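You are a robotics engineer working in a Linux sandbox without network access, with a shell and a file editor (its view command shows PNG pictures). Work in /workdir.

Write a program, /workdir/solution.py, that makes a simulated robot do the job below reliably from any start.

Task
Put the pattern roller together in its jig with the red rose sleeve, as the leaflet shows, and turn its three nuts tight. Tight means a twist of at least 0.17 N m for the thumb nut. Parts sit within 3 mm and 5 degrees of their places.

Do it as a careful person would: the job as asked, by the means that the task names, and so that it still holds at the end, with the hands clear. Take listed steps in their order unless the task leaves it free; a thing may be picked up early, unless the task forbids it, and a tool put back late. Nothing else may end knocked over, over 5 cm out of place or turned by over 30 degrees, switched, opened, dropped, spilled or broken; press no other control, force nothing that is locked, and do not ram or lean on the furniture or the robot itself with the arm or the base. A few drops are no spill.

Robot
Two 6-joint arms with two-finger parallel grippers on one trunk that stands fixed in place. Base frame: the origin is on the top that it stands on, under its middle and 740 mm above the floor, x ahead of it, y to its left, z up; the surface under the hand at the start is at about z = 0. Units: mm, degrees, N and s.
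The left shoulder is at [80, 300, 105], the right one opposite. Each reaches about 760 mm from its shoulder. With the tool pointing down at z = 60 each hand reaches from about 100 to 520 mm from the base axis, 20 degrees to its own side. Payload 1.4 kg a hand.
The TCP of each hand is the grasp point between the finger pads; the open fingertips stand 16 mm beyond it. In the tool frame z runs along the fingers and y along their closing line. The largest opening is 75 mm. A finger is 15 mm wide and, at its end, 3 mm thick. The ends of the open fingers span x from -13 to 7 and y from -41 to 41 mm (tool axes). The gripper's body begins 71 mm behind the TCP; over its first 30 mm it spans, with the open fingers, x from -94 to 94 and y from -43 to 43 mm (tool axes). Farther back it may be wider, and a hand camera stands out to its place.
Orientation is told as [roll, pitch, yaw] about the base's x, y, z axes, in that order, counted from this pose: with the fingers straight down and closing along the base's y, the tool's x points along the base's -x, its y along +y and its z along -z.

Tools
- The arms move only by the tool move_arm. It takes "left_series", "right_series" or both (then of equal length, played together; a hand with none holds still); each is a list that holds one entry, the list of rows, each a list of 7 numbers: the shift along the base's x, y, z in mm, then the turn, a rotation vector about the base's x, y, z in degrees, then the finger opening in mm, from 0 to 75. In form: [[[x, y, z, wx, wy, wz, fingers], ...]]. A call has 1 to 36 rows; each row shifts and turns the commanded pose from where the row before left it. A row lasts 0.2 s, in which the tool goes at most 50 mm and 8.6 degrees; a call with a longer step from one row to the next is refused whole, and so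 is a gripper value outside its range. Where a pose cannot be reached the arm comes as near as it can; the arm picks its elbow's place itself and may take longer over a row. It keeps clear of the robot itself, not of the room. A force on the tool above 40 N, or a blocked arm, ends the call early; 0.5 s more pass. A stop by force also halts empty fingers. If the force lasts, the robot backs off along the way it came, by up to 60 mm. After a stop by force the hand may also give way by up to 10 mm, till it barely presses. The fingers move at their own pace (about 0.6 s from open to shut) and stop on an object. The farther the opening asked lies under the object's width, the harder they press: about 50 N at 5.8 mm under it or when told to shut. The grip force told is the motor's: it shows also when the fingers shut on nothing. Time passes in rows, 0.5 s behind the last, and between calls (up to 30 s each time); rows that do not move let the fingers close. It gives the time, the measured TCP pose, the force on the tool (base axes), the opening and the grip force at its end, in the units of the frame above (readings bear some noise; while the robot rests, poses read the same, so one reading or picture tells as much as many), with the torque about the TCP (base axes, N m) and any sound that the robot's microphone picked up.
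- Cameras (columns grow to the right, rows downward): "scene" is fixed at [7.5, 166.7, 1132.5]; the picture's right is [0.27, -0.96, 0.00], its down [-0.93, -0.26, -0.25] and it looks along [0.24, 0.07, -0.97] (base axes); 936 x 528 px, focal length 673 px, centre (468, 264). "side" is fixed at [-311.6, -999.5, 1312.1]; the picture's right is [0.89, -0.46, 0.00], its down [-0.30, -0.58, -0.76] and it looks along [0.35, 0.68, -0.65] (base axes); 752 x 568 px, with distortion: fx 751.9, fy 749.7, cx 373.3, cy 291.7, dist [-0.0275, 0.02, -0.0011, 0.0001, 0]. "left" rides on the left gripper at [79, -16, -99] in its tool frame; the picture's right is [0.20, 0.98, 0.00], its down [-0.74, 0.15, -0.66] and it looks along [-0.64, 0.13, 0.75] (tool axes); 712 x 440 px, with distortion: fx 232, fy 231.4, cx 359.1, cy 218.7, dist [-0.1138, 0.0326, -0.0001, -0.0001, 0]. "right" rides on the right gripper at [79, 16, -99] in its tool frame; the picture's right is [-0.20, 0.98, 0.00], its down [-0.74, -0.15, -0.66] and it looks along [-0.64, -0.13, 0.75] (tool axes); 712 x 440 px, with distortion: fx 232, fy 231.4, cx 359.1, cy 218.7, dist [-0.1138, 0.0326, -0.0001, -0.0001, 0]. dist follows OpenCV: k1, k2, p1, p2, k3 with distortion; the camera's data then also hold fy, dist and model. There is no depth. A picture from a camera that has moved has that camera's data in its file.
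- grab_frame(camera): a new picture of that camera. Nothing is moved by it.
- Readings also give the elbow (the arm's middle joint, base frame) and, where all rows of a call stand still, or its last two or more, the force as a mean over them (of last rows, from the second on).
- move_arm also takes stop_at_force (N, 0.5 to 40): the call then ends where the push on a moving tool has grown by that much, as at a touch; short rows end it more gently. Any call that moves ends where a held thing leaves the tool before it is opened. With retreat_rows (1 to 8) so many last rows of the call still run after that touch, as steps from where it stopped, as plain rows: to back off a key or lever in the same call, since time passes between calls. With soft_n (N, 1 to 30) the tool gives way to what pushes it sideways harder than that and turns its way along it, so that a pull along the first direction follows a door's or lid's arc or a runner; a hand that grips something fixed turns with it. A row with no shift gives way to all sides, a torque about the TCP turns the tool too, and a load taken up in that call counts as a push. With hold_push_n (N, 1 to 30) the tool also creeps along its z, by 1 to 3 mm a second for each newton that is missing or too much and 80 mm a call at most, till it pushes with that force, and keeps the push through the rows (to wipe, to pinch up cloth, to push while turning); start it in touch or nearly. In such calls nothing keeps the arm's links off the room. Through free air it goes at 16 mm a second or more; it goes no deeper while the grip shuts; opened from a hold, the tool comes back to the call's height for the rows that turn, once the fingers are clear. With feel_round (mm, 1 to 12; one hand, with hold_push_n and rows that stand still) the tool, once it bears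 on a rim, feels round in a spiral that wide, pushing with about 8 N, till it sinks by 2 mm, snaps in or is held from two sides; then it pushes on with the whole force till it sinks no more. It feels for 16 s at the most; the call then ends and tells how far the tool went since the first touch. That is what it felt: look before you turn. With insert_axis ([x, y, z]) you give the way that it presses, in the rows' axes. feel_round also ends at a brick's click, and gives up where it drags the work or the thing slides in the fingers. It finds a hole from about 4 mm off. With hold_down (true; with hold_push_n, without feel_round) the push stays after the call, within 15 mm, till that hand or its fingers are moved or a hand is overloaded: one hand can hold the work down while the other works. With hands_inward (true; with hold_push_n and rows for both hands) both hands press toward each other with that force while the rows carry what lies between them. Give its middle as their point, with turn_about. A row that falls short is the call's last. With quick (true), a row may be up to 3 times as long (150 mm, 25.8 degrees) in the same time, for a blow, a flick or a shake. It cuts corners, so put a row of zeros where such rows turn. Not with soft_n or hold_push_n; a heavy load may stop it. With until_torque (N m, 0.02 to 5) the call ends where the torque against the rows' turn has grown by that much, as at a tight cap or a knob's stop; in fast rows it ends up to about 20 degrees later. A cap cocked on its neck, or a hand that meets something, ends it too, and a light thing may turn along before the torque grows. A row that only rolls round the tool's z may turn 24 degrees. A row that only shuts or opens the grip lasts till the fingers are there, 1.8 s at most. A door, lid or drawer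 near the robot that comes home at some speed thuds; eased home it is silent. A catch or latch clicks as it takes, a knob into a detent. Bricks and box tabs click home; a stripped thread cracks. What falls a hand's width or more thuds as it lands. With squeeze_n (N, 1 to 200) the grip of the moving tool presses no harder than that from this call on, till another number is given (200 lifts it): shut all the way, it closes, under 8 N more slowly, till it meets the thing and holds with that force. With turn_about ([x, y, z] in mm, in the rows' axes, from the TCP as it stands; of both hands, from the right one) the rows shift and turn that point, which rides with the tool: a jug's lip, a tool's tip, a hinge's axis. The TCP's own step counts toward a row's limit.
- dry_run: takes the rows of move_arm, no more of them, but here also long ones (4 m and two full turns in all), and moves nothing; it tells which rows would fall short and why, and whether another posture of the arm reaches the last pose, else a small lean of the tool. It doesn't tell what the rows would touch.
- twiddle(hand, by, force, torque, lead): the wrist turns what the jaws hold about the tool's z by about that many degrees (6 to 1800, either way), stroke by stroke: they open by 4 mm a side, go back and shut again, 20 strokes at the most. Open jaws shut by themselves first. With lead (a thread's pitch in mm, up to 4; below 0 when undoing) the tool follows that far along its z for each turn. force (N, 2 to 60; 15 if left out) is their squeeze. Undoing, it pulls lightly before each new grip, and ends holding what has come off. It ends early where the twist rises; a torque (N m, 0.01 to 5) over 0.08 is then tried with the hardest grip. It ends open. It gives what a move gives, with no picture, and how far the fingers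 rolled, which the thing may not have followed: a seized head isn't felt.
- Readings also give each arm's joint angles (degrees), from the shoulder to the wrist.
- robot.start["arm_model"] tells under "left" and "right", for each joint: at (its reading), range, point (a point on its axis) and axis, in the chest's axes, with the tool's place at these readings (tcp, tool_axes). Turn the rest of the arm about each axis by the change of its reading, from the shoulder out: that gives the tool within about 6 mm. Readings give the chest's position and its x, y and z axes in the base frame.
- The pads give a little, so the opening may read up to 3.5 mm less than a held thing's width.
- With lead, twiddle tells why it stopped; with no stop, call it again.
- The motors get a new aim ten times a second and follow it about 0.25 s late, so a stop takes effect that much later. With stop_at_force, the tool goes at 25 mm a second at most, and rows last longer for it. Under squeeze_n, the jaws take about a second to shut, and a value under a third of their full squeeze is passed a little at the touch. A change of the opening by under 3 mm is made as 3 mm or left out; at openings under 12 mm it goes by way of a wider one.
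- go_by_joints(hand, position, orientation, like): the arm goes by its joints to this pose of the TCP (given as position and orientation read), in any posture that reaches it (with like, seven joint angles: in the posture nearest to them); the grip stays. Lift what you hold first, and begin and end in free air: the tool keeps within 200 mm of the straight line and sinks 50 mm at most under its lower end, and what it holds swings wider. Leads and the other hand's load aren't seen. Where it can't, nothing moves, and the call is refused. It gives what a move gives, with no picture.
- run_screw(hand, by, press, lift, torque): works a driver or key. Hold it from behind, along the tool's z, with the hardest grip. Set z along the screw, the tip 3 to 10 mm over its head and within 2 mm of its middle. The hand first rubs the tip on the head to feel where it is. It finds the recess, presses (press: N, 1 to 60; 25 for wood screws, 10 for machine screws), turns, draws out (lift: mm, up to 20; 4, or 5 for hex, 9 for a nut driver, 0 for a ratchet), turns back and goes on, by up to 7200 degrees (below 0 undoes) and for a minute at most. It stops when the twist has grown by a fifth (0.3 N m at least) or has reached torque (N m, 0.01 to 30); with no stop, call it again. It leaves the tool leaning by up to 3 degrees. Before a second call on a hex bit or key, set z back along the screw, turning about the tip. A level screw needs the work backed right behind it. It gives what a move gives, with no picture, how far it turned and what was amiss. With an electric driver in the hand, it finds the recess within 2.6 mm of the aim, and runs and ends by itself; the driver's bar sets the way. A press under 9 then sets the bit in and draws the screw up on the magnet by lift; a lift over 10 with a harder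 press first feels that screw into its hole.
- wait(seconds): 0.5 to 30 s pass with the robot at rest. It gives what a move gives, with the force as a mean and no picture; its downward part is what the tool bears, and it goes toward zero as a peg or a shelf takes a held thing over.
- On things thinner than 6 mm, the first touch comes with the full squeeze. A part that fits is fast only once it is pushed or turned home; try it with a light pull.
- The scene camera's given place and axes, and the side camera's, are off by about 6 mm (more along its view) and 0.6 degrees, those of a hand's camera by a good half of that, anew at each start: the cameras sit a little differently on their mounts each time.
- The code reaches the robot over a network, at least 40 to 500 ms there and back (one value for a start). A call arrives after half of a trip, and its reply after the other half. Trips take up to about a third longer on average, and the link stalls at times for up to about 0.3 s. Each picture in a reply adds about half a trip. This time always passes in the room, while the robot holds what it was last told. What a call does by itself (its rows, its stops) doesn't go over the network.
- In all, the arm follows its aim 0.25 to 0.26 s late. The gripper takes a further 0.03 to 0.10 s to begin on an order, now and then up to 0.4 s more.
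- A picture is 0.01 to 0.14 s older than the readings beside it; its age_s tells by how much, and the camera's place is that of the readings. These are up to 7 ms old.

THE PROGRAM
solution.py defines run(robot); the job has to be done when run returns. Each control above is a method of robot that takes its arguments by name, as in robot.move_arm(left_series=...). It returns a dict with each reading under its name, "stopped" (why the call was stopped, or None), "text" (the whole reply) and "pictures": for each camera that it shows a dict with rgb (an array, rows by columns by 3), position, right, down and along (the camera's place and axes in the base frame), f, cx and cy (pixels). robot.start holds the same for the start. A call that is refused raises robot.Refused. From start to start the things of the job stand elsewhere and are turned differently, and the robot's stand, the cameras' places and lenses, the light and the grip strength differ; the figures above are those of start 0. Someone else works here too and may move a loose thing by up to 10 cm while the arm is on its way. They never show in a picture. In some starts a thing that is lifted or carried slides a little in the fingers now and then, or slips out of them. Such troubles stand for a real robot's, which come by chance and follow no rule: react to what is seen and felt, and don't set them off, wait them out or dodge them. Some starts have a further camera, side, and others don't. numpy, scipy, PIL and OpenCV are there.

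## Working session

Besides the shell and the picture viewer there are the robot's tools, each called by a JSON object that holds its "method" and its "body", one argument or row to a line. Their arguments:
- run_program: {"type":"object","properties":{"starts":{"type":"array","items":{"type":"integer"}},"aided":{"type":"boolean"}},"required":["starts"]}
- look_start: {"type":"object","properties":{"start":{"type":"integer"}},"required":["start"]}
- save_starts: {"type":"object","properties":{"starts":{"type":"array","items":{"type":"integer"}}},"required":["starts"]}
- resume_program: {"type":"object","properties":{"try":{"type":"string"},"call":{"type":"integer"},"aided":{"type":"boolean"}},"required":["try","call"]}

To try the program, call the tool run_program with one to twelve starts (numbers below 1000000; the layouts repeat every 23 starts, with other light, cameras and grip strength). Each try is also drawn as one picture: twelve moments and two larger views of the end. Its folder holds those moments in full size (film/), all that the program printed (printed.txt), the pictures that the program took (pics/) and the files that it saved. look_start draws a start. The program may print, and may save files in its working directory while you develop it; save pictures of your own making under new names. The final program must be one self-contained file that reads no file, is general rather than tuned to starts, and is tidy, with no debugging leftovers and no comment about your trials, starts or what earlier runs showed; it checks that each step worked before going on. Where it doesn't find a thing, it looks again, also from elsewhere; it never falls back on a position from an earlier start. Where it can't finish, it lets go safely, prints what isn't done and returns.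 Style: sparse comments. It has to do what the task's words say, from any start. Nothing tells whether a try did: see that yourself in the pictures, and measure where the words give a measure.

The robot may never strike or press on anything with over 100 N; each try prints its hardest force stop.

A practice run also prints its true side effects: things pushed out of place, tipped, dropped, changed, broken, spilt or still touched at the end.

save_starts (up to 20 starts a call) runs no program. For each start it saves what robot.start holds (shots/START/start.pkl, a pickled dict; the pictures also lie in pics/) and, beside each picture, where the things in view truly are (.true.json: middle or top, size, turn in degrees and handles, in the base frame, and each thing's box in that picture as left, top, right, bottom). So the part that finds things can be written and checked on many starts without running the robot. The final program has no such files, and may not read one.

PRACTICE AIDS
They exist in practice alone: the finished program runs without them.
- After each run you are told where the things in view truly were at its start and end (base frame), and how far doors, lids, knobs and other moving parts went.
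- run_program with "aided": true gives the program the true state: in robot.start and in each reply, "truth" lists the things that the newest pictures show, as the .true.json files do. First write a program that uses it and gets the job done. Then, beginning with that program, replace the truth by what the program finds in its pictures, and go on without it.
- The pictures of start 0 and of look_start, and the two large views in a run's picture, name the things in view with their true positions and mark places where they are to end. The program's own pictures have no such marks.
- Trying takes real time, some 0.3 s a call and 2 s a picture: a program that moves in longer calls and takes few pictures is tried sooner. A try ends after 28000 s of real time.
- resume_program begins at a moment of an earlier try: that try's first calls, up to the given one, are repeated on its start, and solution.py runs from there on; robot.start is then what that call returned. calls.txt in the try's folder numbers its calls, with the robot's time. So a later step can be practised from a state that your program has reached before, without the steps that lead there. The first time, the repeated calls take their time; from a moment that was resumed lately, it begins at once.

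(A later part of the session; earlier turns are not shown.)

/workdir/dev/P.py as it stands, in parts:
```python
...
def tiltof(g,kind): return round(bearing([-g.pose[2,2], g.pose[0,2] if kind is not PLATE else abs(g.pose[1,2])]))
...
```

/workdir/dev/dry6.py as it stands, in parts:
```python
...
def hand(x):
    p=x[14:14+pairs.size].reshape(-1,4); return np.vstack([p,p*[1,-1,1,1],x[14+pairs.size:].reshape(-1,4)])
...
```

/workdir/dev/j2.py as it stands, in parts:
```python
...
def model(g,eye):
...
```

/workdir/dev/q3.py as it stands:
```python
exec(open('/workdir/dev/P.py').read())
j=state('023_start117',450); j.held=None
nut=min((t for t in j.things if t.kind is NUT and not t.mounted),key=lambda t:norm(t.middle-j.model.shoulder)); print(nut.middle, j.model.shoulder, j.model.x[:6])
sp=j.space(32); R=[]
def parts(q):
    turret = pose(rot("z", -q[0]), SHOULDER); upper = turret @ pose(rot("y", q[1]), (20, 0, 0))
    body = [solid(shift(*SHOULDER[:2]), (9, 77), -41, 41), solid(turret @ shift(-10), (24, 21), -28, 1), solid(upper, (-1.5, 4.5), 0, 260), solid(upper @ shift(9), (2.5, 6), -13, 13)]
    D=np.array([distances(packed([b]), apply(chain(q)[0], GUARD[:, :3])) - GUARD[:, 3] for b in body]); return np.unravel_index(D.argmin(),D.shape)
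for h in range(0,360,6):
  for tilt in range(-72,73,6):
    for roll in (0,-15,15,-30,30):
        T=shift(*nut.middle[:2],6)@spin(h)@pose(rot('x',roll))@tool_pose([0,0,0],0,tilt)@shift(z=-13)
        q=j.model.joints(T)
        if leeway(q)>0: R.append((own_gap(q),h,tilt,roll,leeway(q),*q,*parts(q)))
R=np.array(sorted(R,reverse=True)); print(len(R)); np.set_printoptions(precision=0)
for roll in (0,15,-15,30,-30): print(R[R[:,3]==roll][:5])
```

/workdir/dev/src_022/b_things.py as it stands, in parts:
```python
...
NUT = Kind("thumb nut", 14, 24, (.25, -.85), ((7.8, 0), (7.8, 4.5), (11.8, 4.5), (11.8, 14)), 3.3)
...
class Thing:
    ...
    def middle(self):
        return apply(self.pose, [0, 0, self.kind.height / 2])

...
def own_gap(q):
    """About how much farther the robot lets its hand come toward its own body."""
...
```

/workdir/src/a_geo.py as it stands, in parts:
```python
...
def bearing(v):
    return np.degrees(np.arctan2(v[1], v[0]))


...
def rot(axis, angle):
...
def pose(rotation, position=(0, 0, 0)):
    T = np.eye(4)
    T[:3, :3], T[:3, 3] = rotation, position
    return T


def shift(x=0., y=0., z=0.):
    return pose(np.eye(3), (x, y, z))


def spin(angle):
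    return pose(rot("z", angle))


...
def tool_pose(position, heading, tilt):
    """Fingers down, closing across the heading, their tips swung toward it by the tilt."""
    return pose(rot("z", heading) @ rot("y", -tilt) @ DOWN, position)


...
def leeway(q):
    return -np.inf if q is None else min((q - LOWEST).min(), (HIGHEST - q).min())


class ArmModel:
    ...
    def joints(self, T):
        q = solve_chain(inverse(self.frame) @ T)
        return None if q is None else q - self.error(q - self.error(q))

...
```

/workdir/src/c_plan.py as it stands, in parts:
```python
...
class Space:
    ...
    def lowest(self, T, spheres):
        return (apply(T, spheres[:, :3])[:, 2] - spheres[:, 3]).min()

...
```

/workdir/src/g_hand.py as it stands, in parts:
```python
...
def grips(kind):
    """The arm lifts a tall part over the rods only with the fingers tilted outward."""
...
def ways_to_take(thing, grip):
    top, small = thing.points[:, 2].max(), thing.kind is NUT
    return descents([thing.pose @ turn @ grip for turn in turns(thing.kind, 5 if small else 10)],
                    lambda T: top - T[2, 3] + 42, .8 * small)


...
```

```bash
cd /workdir/dev; python3 - <<'E'
s=open('q3.py').read()
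s=s[:s.index("for h in range")]+'''
for h in range(0,360,4):
  for tilt in range(-60,61,4):
    for roll in (0,-15,15,-30,30):
      for dx,z in ((0,4),(-6,5),(6,5),(0,10),(-6,10),(6,10)):
        T=shift(*nut.middle[:2],z)@spin(h)@shift(dx)@pose(rot('x',roll))@tool_pose([0,0,0],0,tilt)@shift(z=-14)
        if sp.lowest(T,sp.hand[50:] if roll else sp.hand)<-.01 and (not roll or sp.lowest(T,sp.hand[sp.hand[:,2]<-10])<0): continue
        q=j.model.joints(T)
        if leeway(q)>0: R.append((own_gap(q),h,tilt,roll,dx,z,leeway(q),*q,*parts(q)))
R=np.array(sorted(R,reverse=True)); print(len(R)); np.set_printoptions(precision=0)
for roll in (0,15,-15,30,-30): print(R[R[:,3]==roll][:4])
for g in grips(NUT):
    if g.park in (None,0):
        P=ways_to_take(nut,g.pose); r=[(min(own_gap(q) if q is not None and leeway(q)>1 else -99 for q in map(j.model.joints,p)),bearing(-p[0][:,0])) for p in P]
        if r and max(r)[0]>-7: print(tiltof(g,NUT),g.pose[:3,3],np.round(max(r),1).tolist())
'''
open('q4.py','w').write(s)
E
time python3 q4.py
```

```text
[-215.35  -31.61    6.85] [-268.14  -99.88  105.35] [-0.09 -0.16 -0.23 -1.06  0.05  0.02]
35365
[[  5.  20. -40.   0.   6.  10.  16. -31.  19. 131.  72.  97.  -9.   0.   0.]
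 [  4.  16. -40.   0.   6.  10.  17. -29.  18. 131.  71.  98. -10.   2.  10.]
 [  3.  12. -40.   0.   6.  10.  17. -26.  18. 132.  71.  99. -11.   2.  10.]
 [  3.   8. -40.   0.   6.  10.  17. -23.  17. 133.  71. 100. -12.   2.  10.]]
[[  2.  24. -36.  15.   6.  10.  18. -26.  15. 133.  70. 104.   7.   0.   0.]
 [ -1.  28. -36.  15.   6.  10.  18. -29.  15. 133.  70. 103.   8.   0.   0.]
 [ -1.  28. -32.  15.   6.  10.  19. -28.  11. 135.  69. 103.   8.   0.   0.]
 [ -1.  28. -32.  15.   6.   5.  21. -28.  12. 135.  67. 103.   8.   0.   0.]]
[[ 11.   8. -36. -15.   6.  10.  16. -31.  16. 132.  72.  93. -27.   0.   0.]
 [ 11.   4. -36. -15.   6.  10.  16. -29.  16. 132.  72.  93. -29.   0.   5.]
 [ 10.   8. -32. -15.   6.  10.  17. -33.  12. 133.  71.  92. -29.   0.   0.]
 [ 10.   8. -32. -15.   6.   5.  18. -33.  13. 134.  70.  92. -29.   0.   0.]]
[[  0.  24. -28.  30.   6.  10.  20. -16.  11. 137.  68. 112.  22.   3.  10.]
 [ -1.  24. -28.  30.   6.   5.  21. -16.  12. 138.  67. 112.  22.   3.  10.]
 [ -2.  28. -28.  30.   6.  10.  19. -19.  11. 136.  69. 111.  24.   0.   0.]
 [ -2.  28. -28.  30.   6.   5.  20. -19.  12. 137.  68. 111.  24.   0.   0.]]
[[ 10.   4. -28. -30.   6.  10.  14. -39.  16. 131.  74.  85. -45.   0.   5.]
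 [ 10.   4. -28. -30.   6.   5.  15. -39.  17. 131.  73.  85. -45.   0.   5.]
 [ 10.   4. -24. -30.   6.  10.  15. -42.  13. 132.  73.  84. -46.   0.   5.]
 [ 10.   4. -24. -30.   6.   5.  16. -42.  14. 132.  72.  84. -46.   0.   5.]]
-45 [ 7.  0. 18.] [2.1, 10.0]
-45 [11.  0. 18.] [4.2, 10.0]
-45 [ 4.  0. 18.] [-0.1, 10.0]
-37 [ 6.  0. 18.] [-3.8, 20.0]
-37 [10.  0. 18.] [-1.4, 20.0]
-37 [ 3.  0. 18.] [-5.4, 0.0]
-30 [ 5.  0. 19.] [-4.4, -5.0]
-30 [ 8.  0. 19.] [-3.7, -5.0]
-22 [ 4.  0. 20.] [-4.5, -5.0]
-22 [ 7.  0. 20.] [-3.4, -5.0]
-45 [13.  0. 20.] [5.7, 15.0]
-37 [12.  0. 21.] [0.3, 20.0]
-30 [11.  0. 22.] [-1.8, -10.0]
-22 [10.  0. 22.] [-2.3, -10.0]
-45 [ 7.  0. 19.] [1.6, 10.0]
-50 [ 8.  0. 19.] [3.7, 10.0]
real	0m32.746s
user	0m32.341s
sys	0m0.109s
```

```bash
cd /workdir; ls; wc -l src/*.py; cat dev/mk.sh; ls runs | tail -20
```

```text
dev
pics
runs
shots
solution.py
src
start0
  225 src/a_geo.py
  156 src/b_things.py
   91 src/c_plan.py
  265 src/d_see.py
  234 src/e_find.py
  128 src/f_arm.py
  104 src/f_scout.py
  291 src/g_hand.py
   83 src/g_wind.py
  204 src/h_job.py
 1781 total
cd /workdir; cat src/*.py dev/proxy.py "$@" > solution.py; python3 -c "import ast;ast.parse(open('/workdir/solution.py').read())"
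022_start101
022_start102
022_start104
022_start106
022_start109
022_start92
022_start93
022_start95
022_start96
022_start98
023_start117
023_start118
023_start120
023_start122
023_start126
023_start128
023_start130
023_start131
023_start136
023_start137
```

```bash
cd /workdir; cat src/a_geo.py src/b_things.py src/c_plan.py
```

```text
"""Puts the pattern roller together in its jig, with the left arm.

Units are mm, degrees and N. Poses are 4 x 4 matrices in the jig's frame: its origin lies on
the table under the jig's middle, and its y runs along the row of rods, toward the sleeve.
"""
from dataclasses import dataclass
from functools import lru_cache
from itertools import accumulate, product, takewhile

import cv2
import numpy as np
from scipy.sparse.csgraph import dijkstra
from scipy.spatial.transform import Rotation


class Trouble(Exception):
    """A step did not work."""


# ---------------------------------------------------------------- geometry

UP = np.array([0., 0., 1.])
DOWN = np.diag([-1., 1., -1.])


def sin(angle):
    return np.sin(np.radians(angle))


def cos(angle):
    return np.cos(np.radians(angle))


def bearing(v):
    return np.degrees(np.arctan2(v[1], v[0]))


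def wrap(angle):
    return (angle + 180) % 360 - 180


def norm(v):
    return np.linalg.norm(v, axis=-1)


def unit(v):
    return v / np.maximum(norm(v), 1e-9)[..., None]


def rot(axis, angle):
    c, s = cos(angle), sin(angle)
    if axis == "x":
        return np.array([[1, 0, 0], [0, c, -s], [0, s, c]])
    if axis == "y":
        return np.array([[c, 0, s], [0, 1, 0], [-s, 0, c]])
    return np.array([[c, -s, 0], [s, c, 0], [0, 0, 1]])


def pose(rotation, position=(0, 0, 0)):
    T = np.eye(4)
    T[:3, :3], T[:3, 3] = rotation, position
    return T


def shift(x=0., y=0., z=0.):
    return pose(np.eye(3), (x, y, z))


def spin(angle):
    return pose(rot("z", angle))


def inverse(T):
    return pose(T[:3, :3].T, -T[:3, :3].T @ T[:3, 3])


def apply(T, points):
    return np.asarray(points, float) @ T[:3, :3].T + T[:3, 3]


def nudge(x):
    """The pose given by a shift and a rotation vector."""
    return pose(cv2.Rodrigues(np.radians(x[3:6]))[0], x[:3])


def about(pivot, turn):
    """The turn by a rotation vector about a point."""
    return nudge(np.r_[pivot, turn]) @ shift(*-pivot)


def step(a, b):
    """The shift and the rotation vector that take pose a to pose b."""
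    turn = Rotation.from_matrix(b[:3, :3] @ a[:3, :3].T).as_rotvec(degrees=True)
    return np.r_[b[:3, 3] - a[:3, 3], turn]


def stepped(T, x):
    return pose(nudge(x)[:3, :3] @ T[:3, :3], T[:3, 3] + x[:3])


def tool_pose(position, heading, tilt):
    """Fingers down, closing across the heading, their tips swung toward it by the tilt."""
    return pose(rot("z", heading) @ rot("y", -tilt) @ DOWN, position)


def raised(T, height):
    return shift(z=height) @ T


def lean(T):
    return np.degrees(np.arccos(np.clip(T[2, 2], -1, 1)))


def jacobian(function, x):
    at = function(x)
    return at, np.stack([(function(x + d) - at) / .01 for d in .01 * np.eye(len(x))], 1)


# ---------------------------------------------------------------- the arm's kinematics

SHOULDER = np.array([60., 300., 105.])
WRIST_TO_TCP = np.array([-44., 0., -166.25])
MOUNT = pose(rot("z", 78.31) @ rot("x", -41.05), [79, -16.35, -99.55])
LOWEST = np.array([-148., -88., 2., -88., 2., -118.])
HIGHEST = np.array([173., 118., 175., 88., 178., 118.])
SWAY = np.array([1.5, 1., 1., 1., 1., .4])


def chain(q):
    """The tool's pose and the places of shoulder, elbow, wrist joints and wrist motor, in the robot's frame."""
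    R, places = rot("z", -q[0]), [SHOULDER]
    for angle, link in ((0, (20, 0, 0)), (q[1], (0, 0, 264)), (q[2] - 90, (245, 0, 60)),
                        (q[3] - 90, (0, 0, -74))):
        R = R @ rot("y", angle)
        places.append(places[-1] + R @ link)
    motor = places[-1] + 60 * R[:, 0]
    R = R @ rot("x", q[4] - 90) @ rot("z", q[5])
    return pose(R @ DOWN, places[-1] + R @ WRIST_TO_TCP), np.array([*places[1:], motor])


def solve_chain(T):
    R = T[:3, :3] @ DOWN
    wrist = T[:3, 3] - R @ WRIST_TO_TCP - SHOULDER
    hand = rot("z", -bearing(wrist)) @ R
    pitch = bearing([hand[2, 2], hand[0, 2]])
    out, up = norm(wrist[:2]) - 20 + 74 * sin(pitch), wrist[2] + 74 * cos(pitch)
    forearm = np.hypot(245, 60)
    bend = (out ** 2 + up ** 2 - 264 ** 2 - forearm ** 2) / (2 * 264 * forearm)
    if abs(bend) > .98:
        return None
    bend = np.degrees(np.arccos(bend))
    q2 = bearing([up, out]) - bearing([264 + forearm * cos(bend), forearm * sin(bend)])
    q3 = bend + bearing([245, 60])
    q5 = np.degrees(np.arccos(np.clip(hand[1, 2], -1, 1)))
    return np.array([-bearing(wrist), q2, q3, pitch + 180 - q2 - q3, q5,
                     bearing([hand[1, 1], hand[1, 0]])])


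def leeway(q):
    return -np.inf if q is None else min((q - LOWEST).min(), (HIGHEST - q).min())


class ArmModel:
    """Where the hand truly is at given joint readings, learnt from sightings of the jig."""

    # Joint offsets, camera mount, the robot's place, sag of the joints that bear weight.
    PRIOR = np.array([4.] * 6 + [3.] * 3 + [.5] * 3 + [20.] * 3 + [1.5] * 3 + [.7] * 4)

    def __init__(self, robot_frame):
        self.given_frame = robot_frame
        self.sightings = []
        self.set(np.zeros(len(self.PRIOR)))

    def set(self, x):
        self.x = x
        self.mount = MOUNT @ nudge(x[6:12])
        self.frame = self.given_frame @ shift(*SHOULDER) @ nudge(x[12:18]) @ shift(*-SHOULDER)
        self.shoulder = apply(self.frame, SHOULDER)

    def error(self, q):
        levers = sin([q[1], q[1] + q[2], q[1:4].sum() - 180, q[4] - 90])
        return self.x[:6] + np.r_[0, self.x[18:] * levers, 0]

    def links(self, q):
        T, places = chain(q + self.error(q))
        return self.frame @ T, apply(self.frame, places)

    def tool(self, q):
        return self.links(q)[0]

    def joints(self, T):
        q = solve_chain(inverse(self.frame) @ T)
        return None if q is None else q - self.error(q - self.error(q))

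    def within_reach(self, T, pivot):
        """The least turn about the pivot that swings the fingers out till the wrist can take pose T."""
        axis = np.cross(unit((pivot - self.shoulder) * [1, 1, 0]), UP)
        for angle in np.arange(0, 30, .5):
            q = self.joints(about(pivot, angle * axis) @ T)
            if q is not None and q[3] < HIGHEST[3] - 1.5:
                break
        return about(pivot, angle * axis)

    def learn(self, q, camera, information):
        """Adds a sighting: the camera's pose, and how well nudges of the jig were seen from it."""
        loose = np.diag(np.square([.2, .2, .2, .06, .06, .06]))
        weight = np.linalg.cholesky(np.linalg.inv(np.linalg.inv(information) + loose)).T
        self.sightings.append((q, camera, weight))

        def misses(x):
            self.set(x)
            return np.concatenate([w @ step(np.eye(4), self.tool(q) @ self.mount @ inverse(c))
                                   for q, c, w in self.sightings])

        x, prior = self.x, np.diag(self.PRIOR ** -2)
        for _ in range(3):
            miss, J = jacobian(misses, x)
            trust = np.repeat(1 / (1 + (norm(miss.reshape(-1, 6)) / 8) ** 2), 6)
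            if len(self.sightings) < 5:
                trust[:] = 1
            x = x - np.linalg.solve(J.T @ (J * trust[:, None]) + prior,
                                    J.T @ (trust * miss) + prior @ x)
        self.set(x)


# ---------------------------------------------------------------- the things of the job

RODS = (67., 16., -67.)
BOARD, BED, SHOULDERS, PLATE_TOP, TIPS = 15.4, 17., 119., 127., 139.
BOARD_SIZE, PLATE_SIZE = (49.7, 114.5), (18., 85., 8.)
HOLE, REST_HEIGHT, FLANGE, PITCH = 3.5, 14., 4., 1.
LEAFLET_FOOT, LEAFLET_LEAN, WALL = 172., 33., 395.


@dataclass(frozen=True, eq=False)
class Kind:
    """Hue is red over green and blue over green, as logarithms. A profile gives radii from foot to top."""
    name: str
    height: float
    width: float
    hue: tuple
    profile: tuple = ()
    bore: float = 0.
    reversible: bool = False
    squeeze: float = 200.


CORE = Kind("wooden core", 100, 32, (.21, -.37), ((21.5, 0), (22, 4), (15.8, 4), (15.8, 98), (15, 100)), 5.5)
SLEEVE = Kind("rose sleeve", 95, 52, (.75, -.15), ((24.7, 0), (25.4, 2), (25.4, 93), (24.7, 95)), 16.4, True, 8)
SPARE = Kind("ribbed sleeve", 95, 52, (-.26, .23), SLEEVE.profile, SLEEVE.bore)
FOAM = Kind("foam roller", 100, 48, (.22, -.8), ((23.2, 0), (23.9, 1.5), (23.9, 98.5), (23.2, 100)), 5.5, True, 8)
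HANDLE = Kind("wooden handle", 102, 29, (.46, -.46),
              ((12, 0), (11.9, 13), (14.5, 40), (14.5, 62), (11.9, 89), (12, 102)), 5.6, True)
NUT = Kind("thumb nut", 14, 24, (.25, -.85), ((7.8, 0), (7.8, 4.5), (11.8, 4.5), (11.8, 14)), 3.3)
PLATE = Kind("side plate", 8, 36, (-.45, -.2))
KIT = (SLEEVE, SPARE, FOAM, CORE, HANDLE, PLATE, NUT, NUT, NUT)


@dataclass(eq=False)
class Thing:
    """The pose's origin is the middle of the foot, its z the part's axis."""
    kind: Kind
    pose: np.ndarray
    mounted: bool = False
    parked: bool = False

    @property
    def middle(self):
        return apply(self.pose, [0, 0, self.kind.height / 2])

    @property
    def points(self):
        return apply(self.pose, surface(self.kind))

    def solids(self):
        if self.kind is PLATE:
            return [solid(self.pose, PLATE_SIZE[:2], 0, self.kind.height)]
        flange = [solid(self.pose, (22,), 0, FLANGE)] if self.kind is CORE else []
        return [solid(self.pose, (self.kind.width / 2,), 0, self.kind.height)] + flange


def resting(kind, tip=0.):
    """The pose of a part that rests on the table, tipped by this angle, its middle over the origin."""
    T = pose(rot("y", tip + (3.8 if tip == 90 and kind is CORE else 0))) @ shift(z=-kind.height / 2)
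    return shift(z=-apply(T, surface(kind))[:, 2].min()) @ T


def settled(kind, T, tip):
    """The pose in which a part comes to rest that is let go near the table, about this far tipped."""
    x, y, _ = apply(T, [0, 0, kind.height / 2])
    return shift(x, y) @ spin(bearing(T[:, 2 if tip else 0])) @ resting(kind, tip)


def solid(T, half, low, high):
    """A box, or a cylinder if only a radius is given."""
    return inverse(T @ shift(z=(low + high) / 2)), (half[0], half[-1], (high - low) / 2), len(half) == 1


def distances(solids, points):
    """How far each point is from the nearest of the solids."""
    frames, half, rounded = solids
    local = np.abs(frames[:, :3, :3] @ points.T + frames[:, :3, 3:])
    local[rounded, 0] = np.hypot(local[rounded, 0], local[rounded, 1])
    local[rounded, 1] = -np.inf
    beyond = local - half[:, :, None]
    return (np.sqrt((np.maximum(beyond, 0) ** 2).sum(1)) + np.minimum(beyond.max(1), 0)).min(0)


def packed(solids):
    return [np.array(column) for column in zip(*solids)]


# The jig and its rods, the wall and its sill, and the trim laid out for another job.
FURNITURE = ([solid(np.eye(4), BOARD_SIZE, 0, BOARD), solid(np.eye(4), PLATE_SIZE[:2], 0, BED)]
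             + [solid(shift(y=y), (r,), BED, top) for y in RODS for r, top in ((5, SHOULDERS), (3, TIPS))]
             + [solid(shift(y=WALL + 100), (2000, 100), 0, 2000), solid(shift(-420, WALL), (198, 55), 0, 30),
                solid(shift(92, -384), (50, 100), 0, 20), solid(shift(-50, -397), (54, 100), 0, 16)])


def leaflet(things):
    """The leaflet leans back from its foot, which lies behind all the parts."""
    T = pose(rot("y", LEAFLET_LEAN), (LEAFLET_FOOT, 0, 0))
    back = max([0, *(apply(inverse(T), thing.points)[:, 0].max() for thing in things)])
    return solid(T @ shift(x=100 + back), (100, 1000), -20, 330)


def robot_solids(frame):
    """The robot's mast, the foot of its left arm, and its right arm."""
    return [solid(frame, (60,), 0, 1200), solid(frame @ shift(*SHOULDER[:2]), (40,), 0, 60),
            solid(frame @ shift(400, -300), (400, 130), 0, 500)]


# Spheres round the hand, margin included, that the robot keeps off its own foot and upper arm.
GUARD = np.array([(x, side * y, z, radius) for side in (1, -1) for x, y, z, radius in (
    (1, 38, 10, 40), (1, 49, -34, 43), (-4, 53, -62, 46), (-88, 67, -57, 32), (-42, 18, -57, 80))]
    + [(87, -18, -105, 48), (74, -15, -116, 50), (95, -61, -57, 4), (-31, 5, -126, 53)], float)


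def own_gap(q):
    """About how much farther the robot lets its hand come toward its own body."""
    turret = pose(rot("z", -q[0]), SHOULDER)
    upper = turret @ pose(rot("y", q[1]), (20, 0, 0))
    body = [solid(shift(*SHOULDER[:2]), (9, 77), -41, 41), solid(turret @ shift(-10), (24, 21), -28, 1),
            solid(upper, (-1.5, 4.5), 0, 260), solid(upper @ shift(9), (2.5, 6), -13, 13)]
    return (distances(packed(body), apply(chain(q)[0], GUARD[:, :3])) - GUARD[:, 3]).min()


@lru_cache(maxsize=None)
def surface(kind):
    """Points all over a part."""
    if kind is PLATE:
        x, y, z = PLATE_SIZE
        return np.array(list(product((-x, 0, x), np.linspace(-y, y, 18), (0, z))))
    radii, heights = np.transpose(kind.profile)
    levels = np.linspace(0, kind.height, 2 + int(kind.height // 15))
    rims = list(kind.profile) + list(zip(np.interp(levels, heights, radii), levels)) + [(kind.bore, 0)]
    return np.array([(r * cos(a), r * sin(a), z) for r, z in rims for a in range(0, 360, 30)])


@lru_cache(maxsize=None)
def finger(opening, side):
    """Points all over one finger, in the tool's frame."""
    points = []
    for z, back, thickness in ((16, -8, 3), (9, -13, 5), (1, -19, 7), (-8, -26, 10), (-18, -34, 13),
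                               (-28, -41, 16), (-37, -48, 19), (-48, -70, 22), (-58, -92, 28)):
        for x in np.linspace(back, 7, 2 + (7 - back) // (8 if z > -20 else 14)):
            points += [(x, side * opening / 2, z), (x, side * (opening / 2 + thickness), z)]
    return np.array(points)


@lru_cache(maxsize=None)
def hand_spheres(opening):
    """Centres and radii that cover fingers, body, wrist motor and camera, in the tool's frame."""
    fingers = np.vstack([finger(opening, side) for side in (1, -1)])
    slides = product((-88, -65, -42, -19, 3), (-opening / 2 - 37, opening / 2 + 37), [-69], [6])
    body = product((-84, -63, -42, -21, 0), (-35, -12, 12, 35), [-83], [13])
    motor = product([-44], [0], (-115, -145, -175), [42])
    camera = [(79, -16, -99, 19), (68, -14, -120, 17), (45, -10, -130, 16), (20, -5, -125, 18)]
    return np.vstack([np.c_[fingers, np.zeros(len(fingers))], *slides, *body, *motor, *camera])


# ---------------------------------------------------------------- free space

class Space:
    """Tells how near the arm, and what it holds, comes to anything else."""

    def __init__(self, model, solids, opening, load=np.zeros((0, 3)), floor=0.):
        self.model, self.floor = model, floor
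        self.solids = packed(FURNITURE + robot_solids(model.frame) + solids)
        self.hand = hand_spheres(round(opening))
        self.spheres = np.vstack([self.hand, np.c_[load, np.zeros(len(load))]])

    def lowest(self, T, spheres):
        return (apply(T, spheres[:, :3])[:, 2] - spheres[:, 3]).min()

    def clearance(self, q):
        if leeway(q) < 1:
            return -np.inf
        T, (shoulder, elbow, wrist, hub, motor) = self.model.links(q)
        height = self.lowest(T, self.hand) - self.floor
        if height < 0:
            return height
        points, radii = apply(T, self.spheres[:, :3]), self.spheres[:, 3]
        limb = np.vstack([np.linspace(elbow, wrist, 5), np.linspace(shoulder, elbow, 5)[2:], (hub + motor) / 2, motor])
        gaps = distances(self.solids, np.vstack([points, limb])) - np.r_[radii, [42] * 8, 37, 37]
        own = own_gap(q) + 7 if norm((T[:3, 3] - shoulder)[:2]) < 330 else np.inf
        apart = norm(points[len(self.hand):, None] - np.linspace(shoulder, elbow, 12)).min(initial=np.inf) - 40
        return min(gaps.min(), own, apart, height if self.floor else 3 * height)

    def along(self, poses, enough=-np.inf):
        """The least clearance at these tool poses; gives up once it is under enough."""
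        least = np.inf
        for T in poses:
            least = min(least, self.clearance(self.model.joints(T)))
            if least <= enough:
                break
        return least

    def route(self, start, goal):
        """Joint vectors by which the arm gets from start to goal; over all loose things if it can."""
        weights = np.array([5., 5., 5., 4., 3.5, 1.8])
        ends = [(q, max(self.clearance(q), -12) - 1) for q in (start, goal)]
        bases = [(T[:2, 3], self.lowest(T, self.spheres)) for T in map(self.model.tool, (start, goal))]

        def free(q):
            T = self.model.tool(q)
            height = min(cruise, *(low - 25 + 1.5 * norm(T[:2, 3] - place) for place, low in bases))
            need = min(room, *(gap + room / 150 * norm((q - end) * weights) for end, gap in ends))
            return self.lowest(T, self.spheres) > height and self.clearance(q) >= need

        def passable(a, b):
            count = 2 + int(norm((a - b) * weights) / 9)
            return all(free(a + (b - a) * k) for k in chance.permutation(np.linspace(0, 1, count)[1:-1]))

        chance = np.random.default_rng(0)
        nodes, verdicts = [start, goal], {}
        for cruise, room in ((112, 18), (112, 18), (112, 18), (112, 9), (10, 18), (10, 9), (10, 6), (10, 6)):
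            verdicts = {leg: passed for leg, passed in verdicts.items() if passed or (cruise, room) == (112, 18)}
            nodes += [q for q in self.waypoints(start, goal, chance) if q is not None and free(q)]
            lengths = norm((np.array(nodes)[:, None] - nodes) * weights) + 40
            for _ in range(400):
                for (i, j), passed in verdicts.items():
                    if not passed:
                        lengths[i, j] = lengths[j, i] = 0
                before, path = dijkstra(lengths, indices=0, return_predecessors=True)[1], [1]
                while path[0] > 0:
                    path.insert(0, before[path[0]])
                if path[0] < 0:
                    break
                for leg in zip(path, path[1:]):
                    if leg not in verdicts:
                        verdicts[leg] = passable(nodes[leg[0]], nodes[leg[1]])
                    if not verdicts[leg]:
                        break
                else:
                    return [nodes[i] for i in path[1:]]
        raise Trouble("no free way for the arm")

    def waypoints(self, start, goal, chance):
        for q in (start, goal):
            T = self.model.tool(q)
            out = unit((T[:3, 3] - self.model.shoulder) * [1, 1, 0])
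            for rise in chance.uniform(10, 190, 8):
                swing = np.cross(out, UP) * chance.uniform(0, rise / 4)
                yield self.model.joints(stepped(T, np.r_[rise * UP + chance.normal(0, rise / 12, 3), swing]))
            for _ in range(4):
                yield np.r_[q[0], chance.uniform([-25, 60, 72, 80], [15, 85, 86, 100]), q[5]]
        for _ in range(10):
            q = start + (goal - start) * chance.uniform(0, 1)
            yield np.r_[q[0], chance.uniform([-25, 55, 65, 70], [20, 95, 86, 110]), q[5] * chance.uniform(0, 1)]
```

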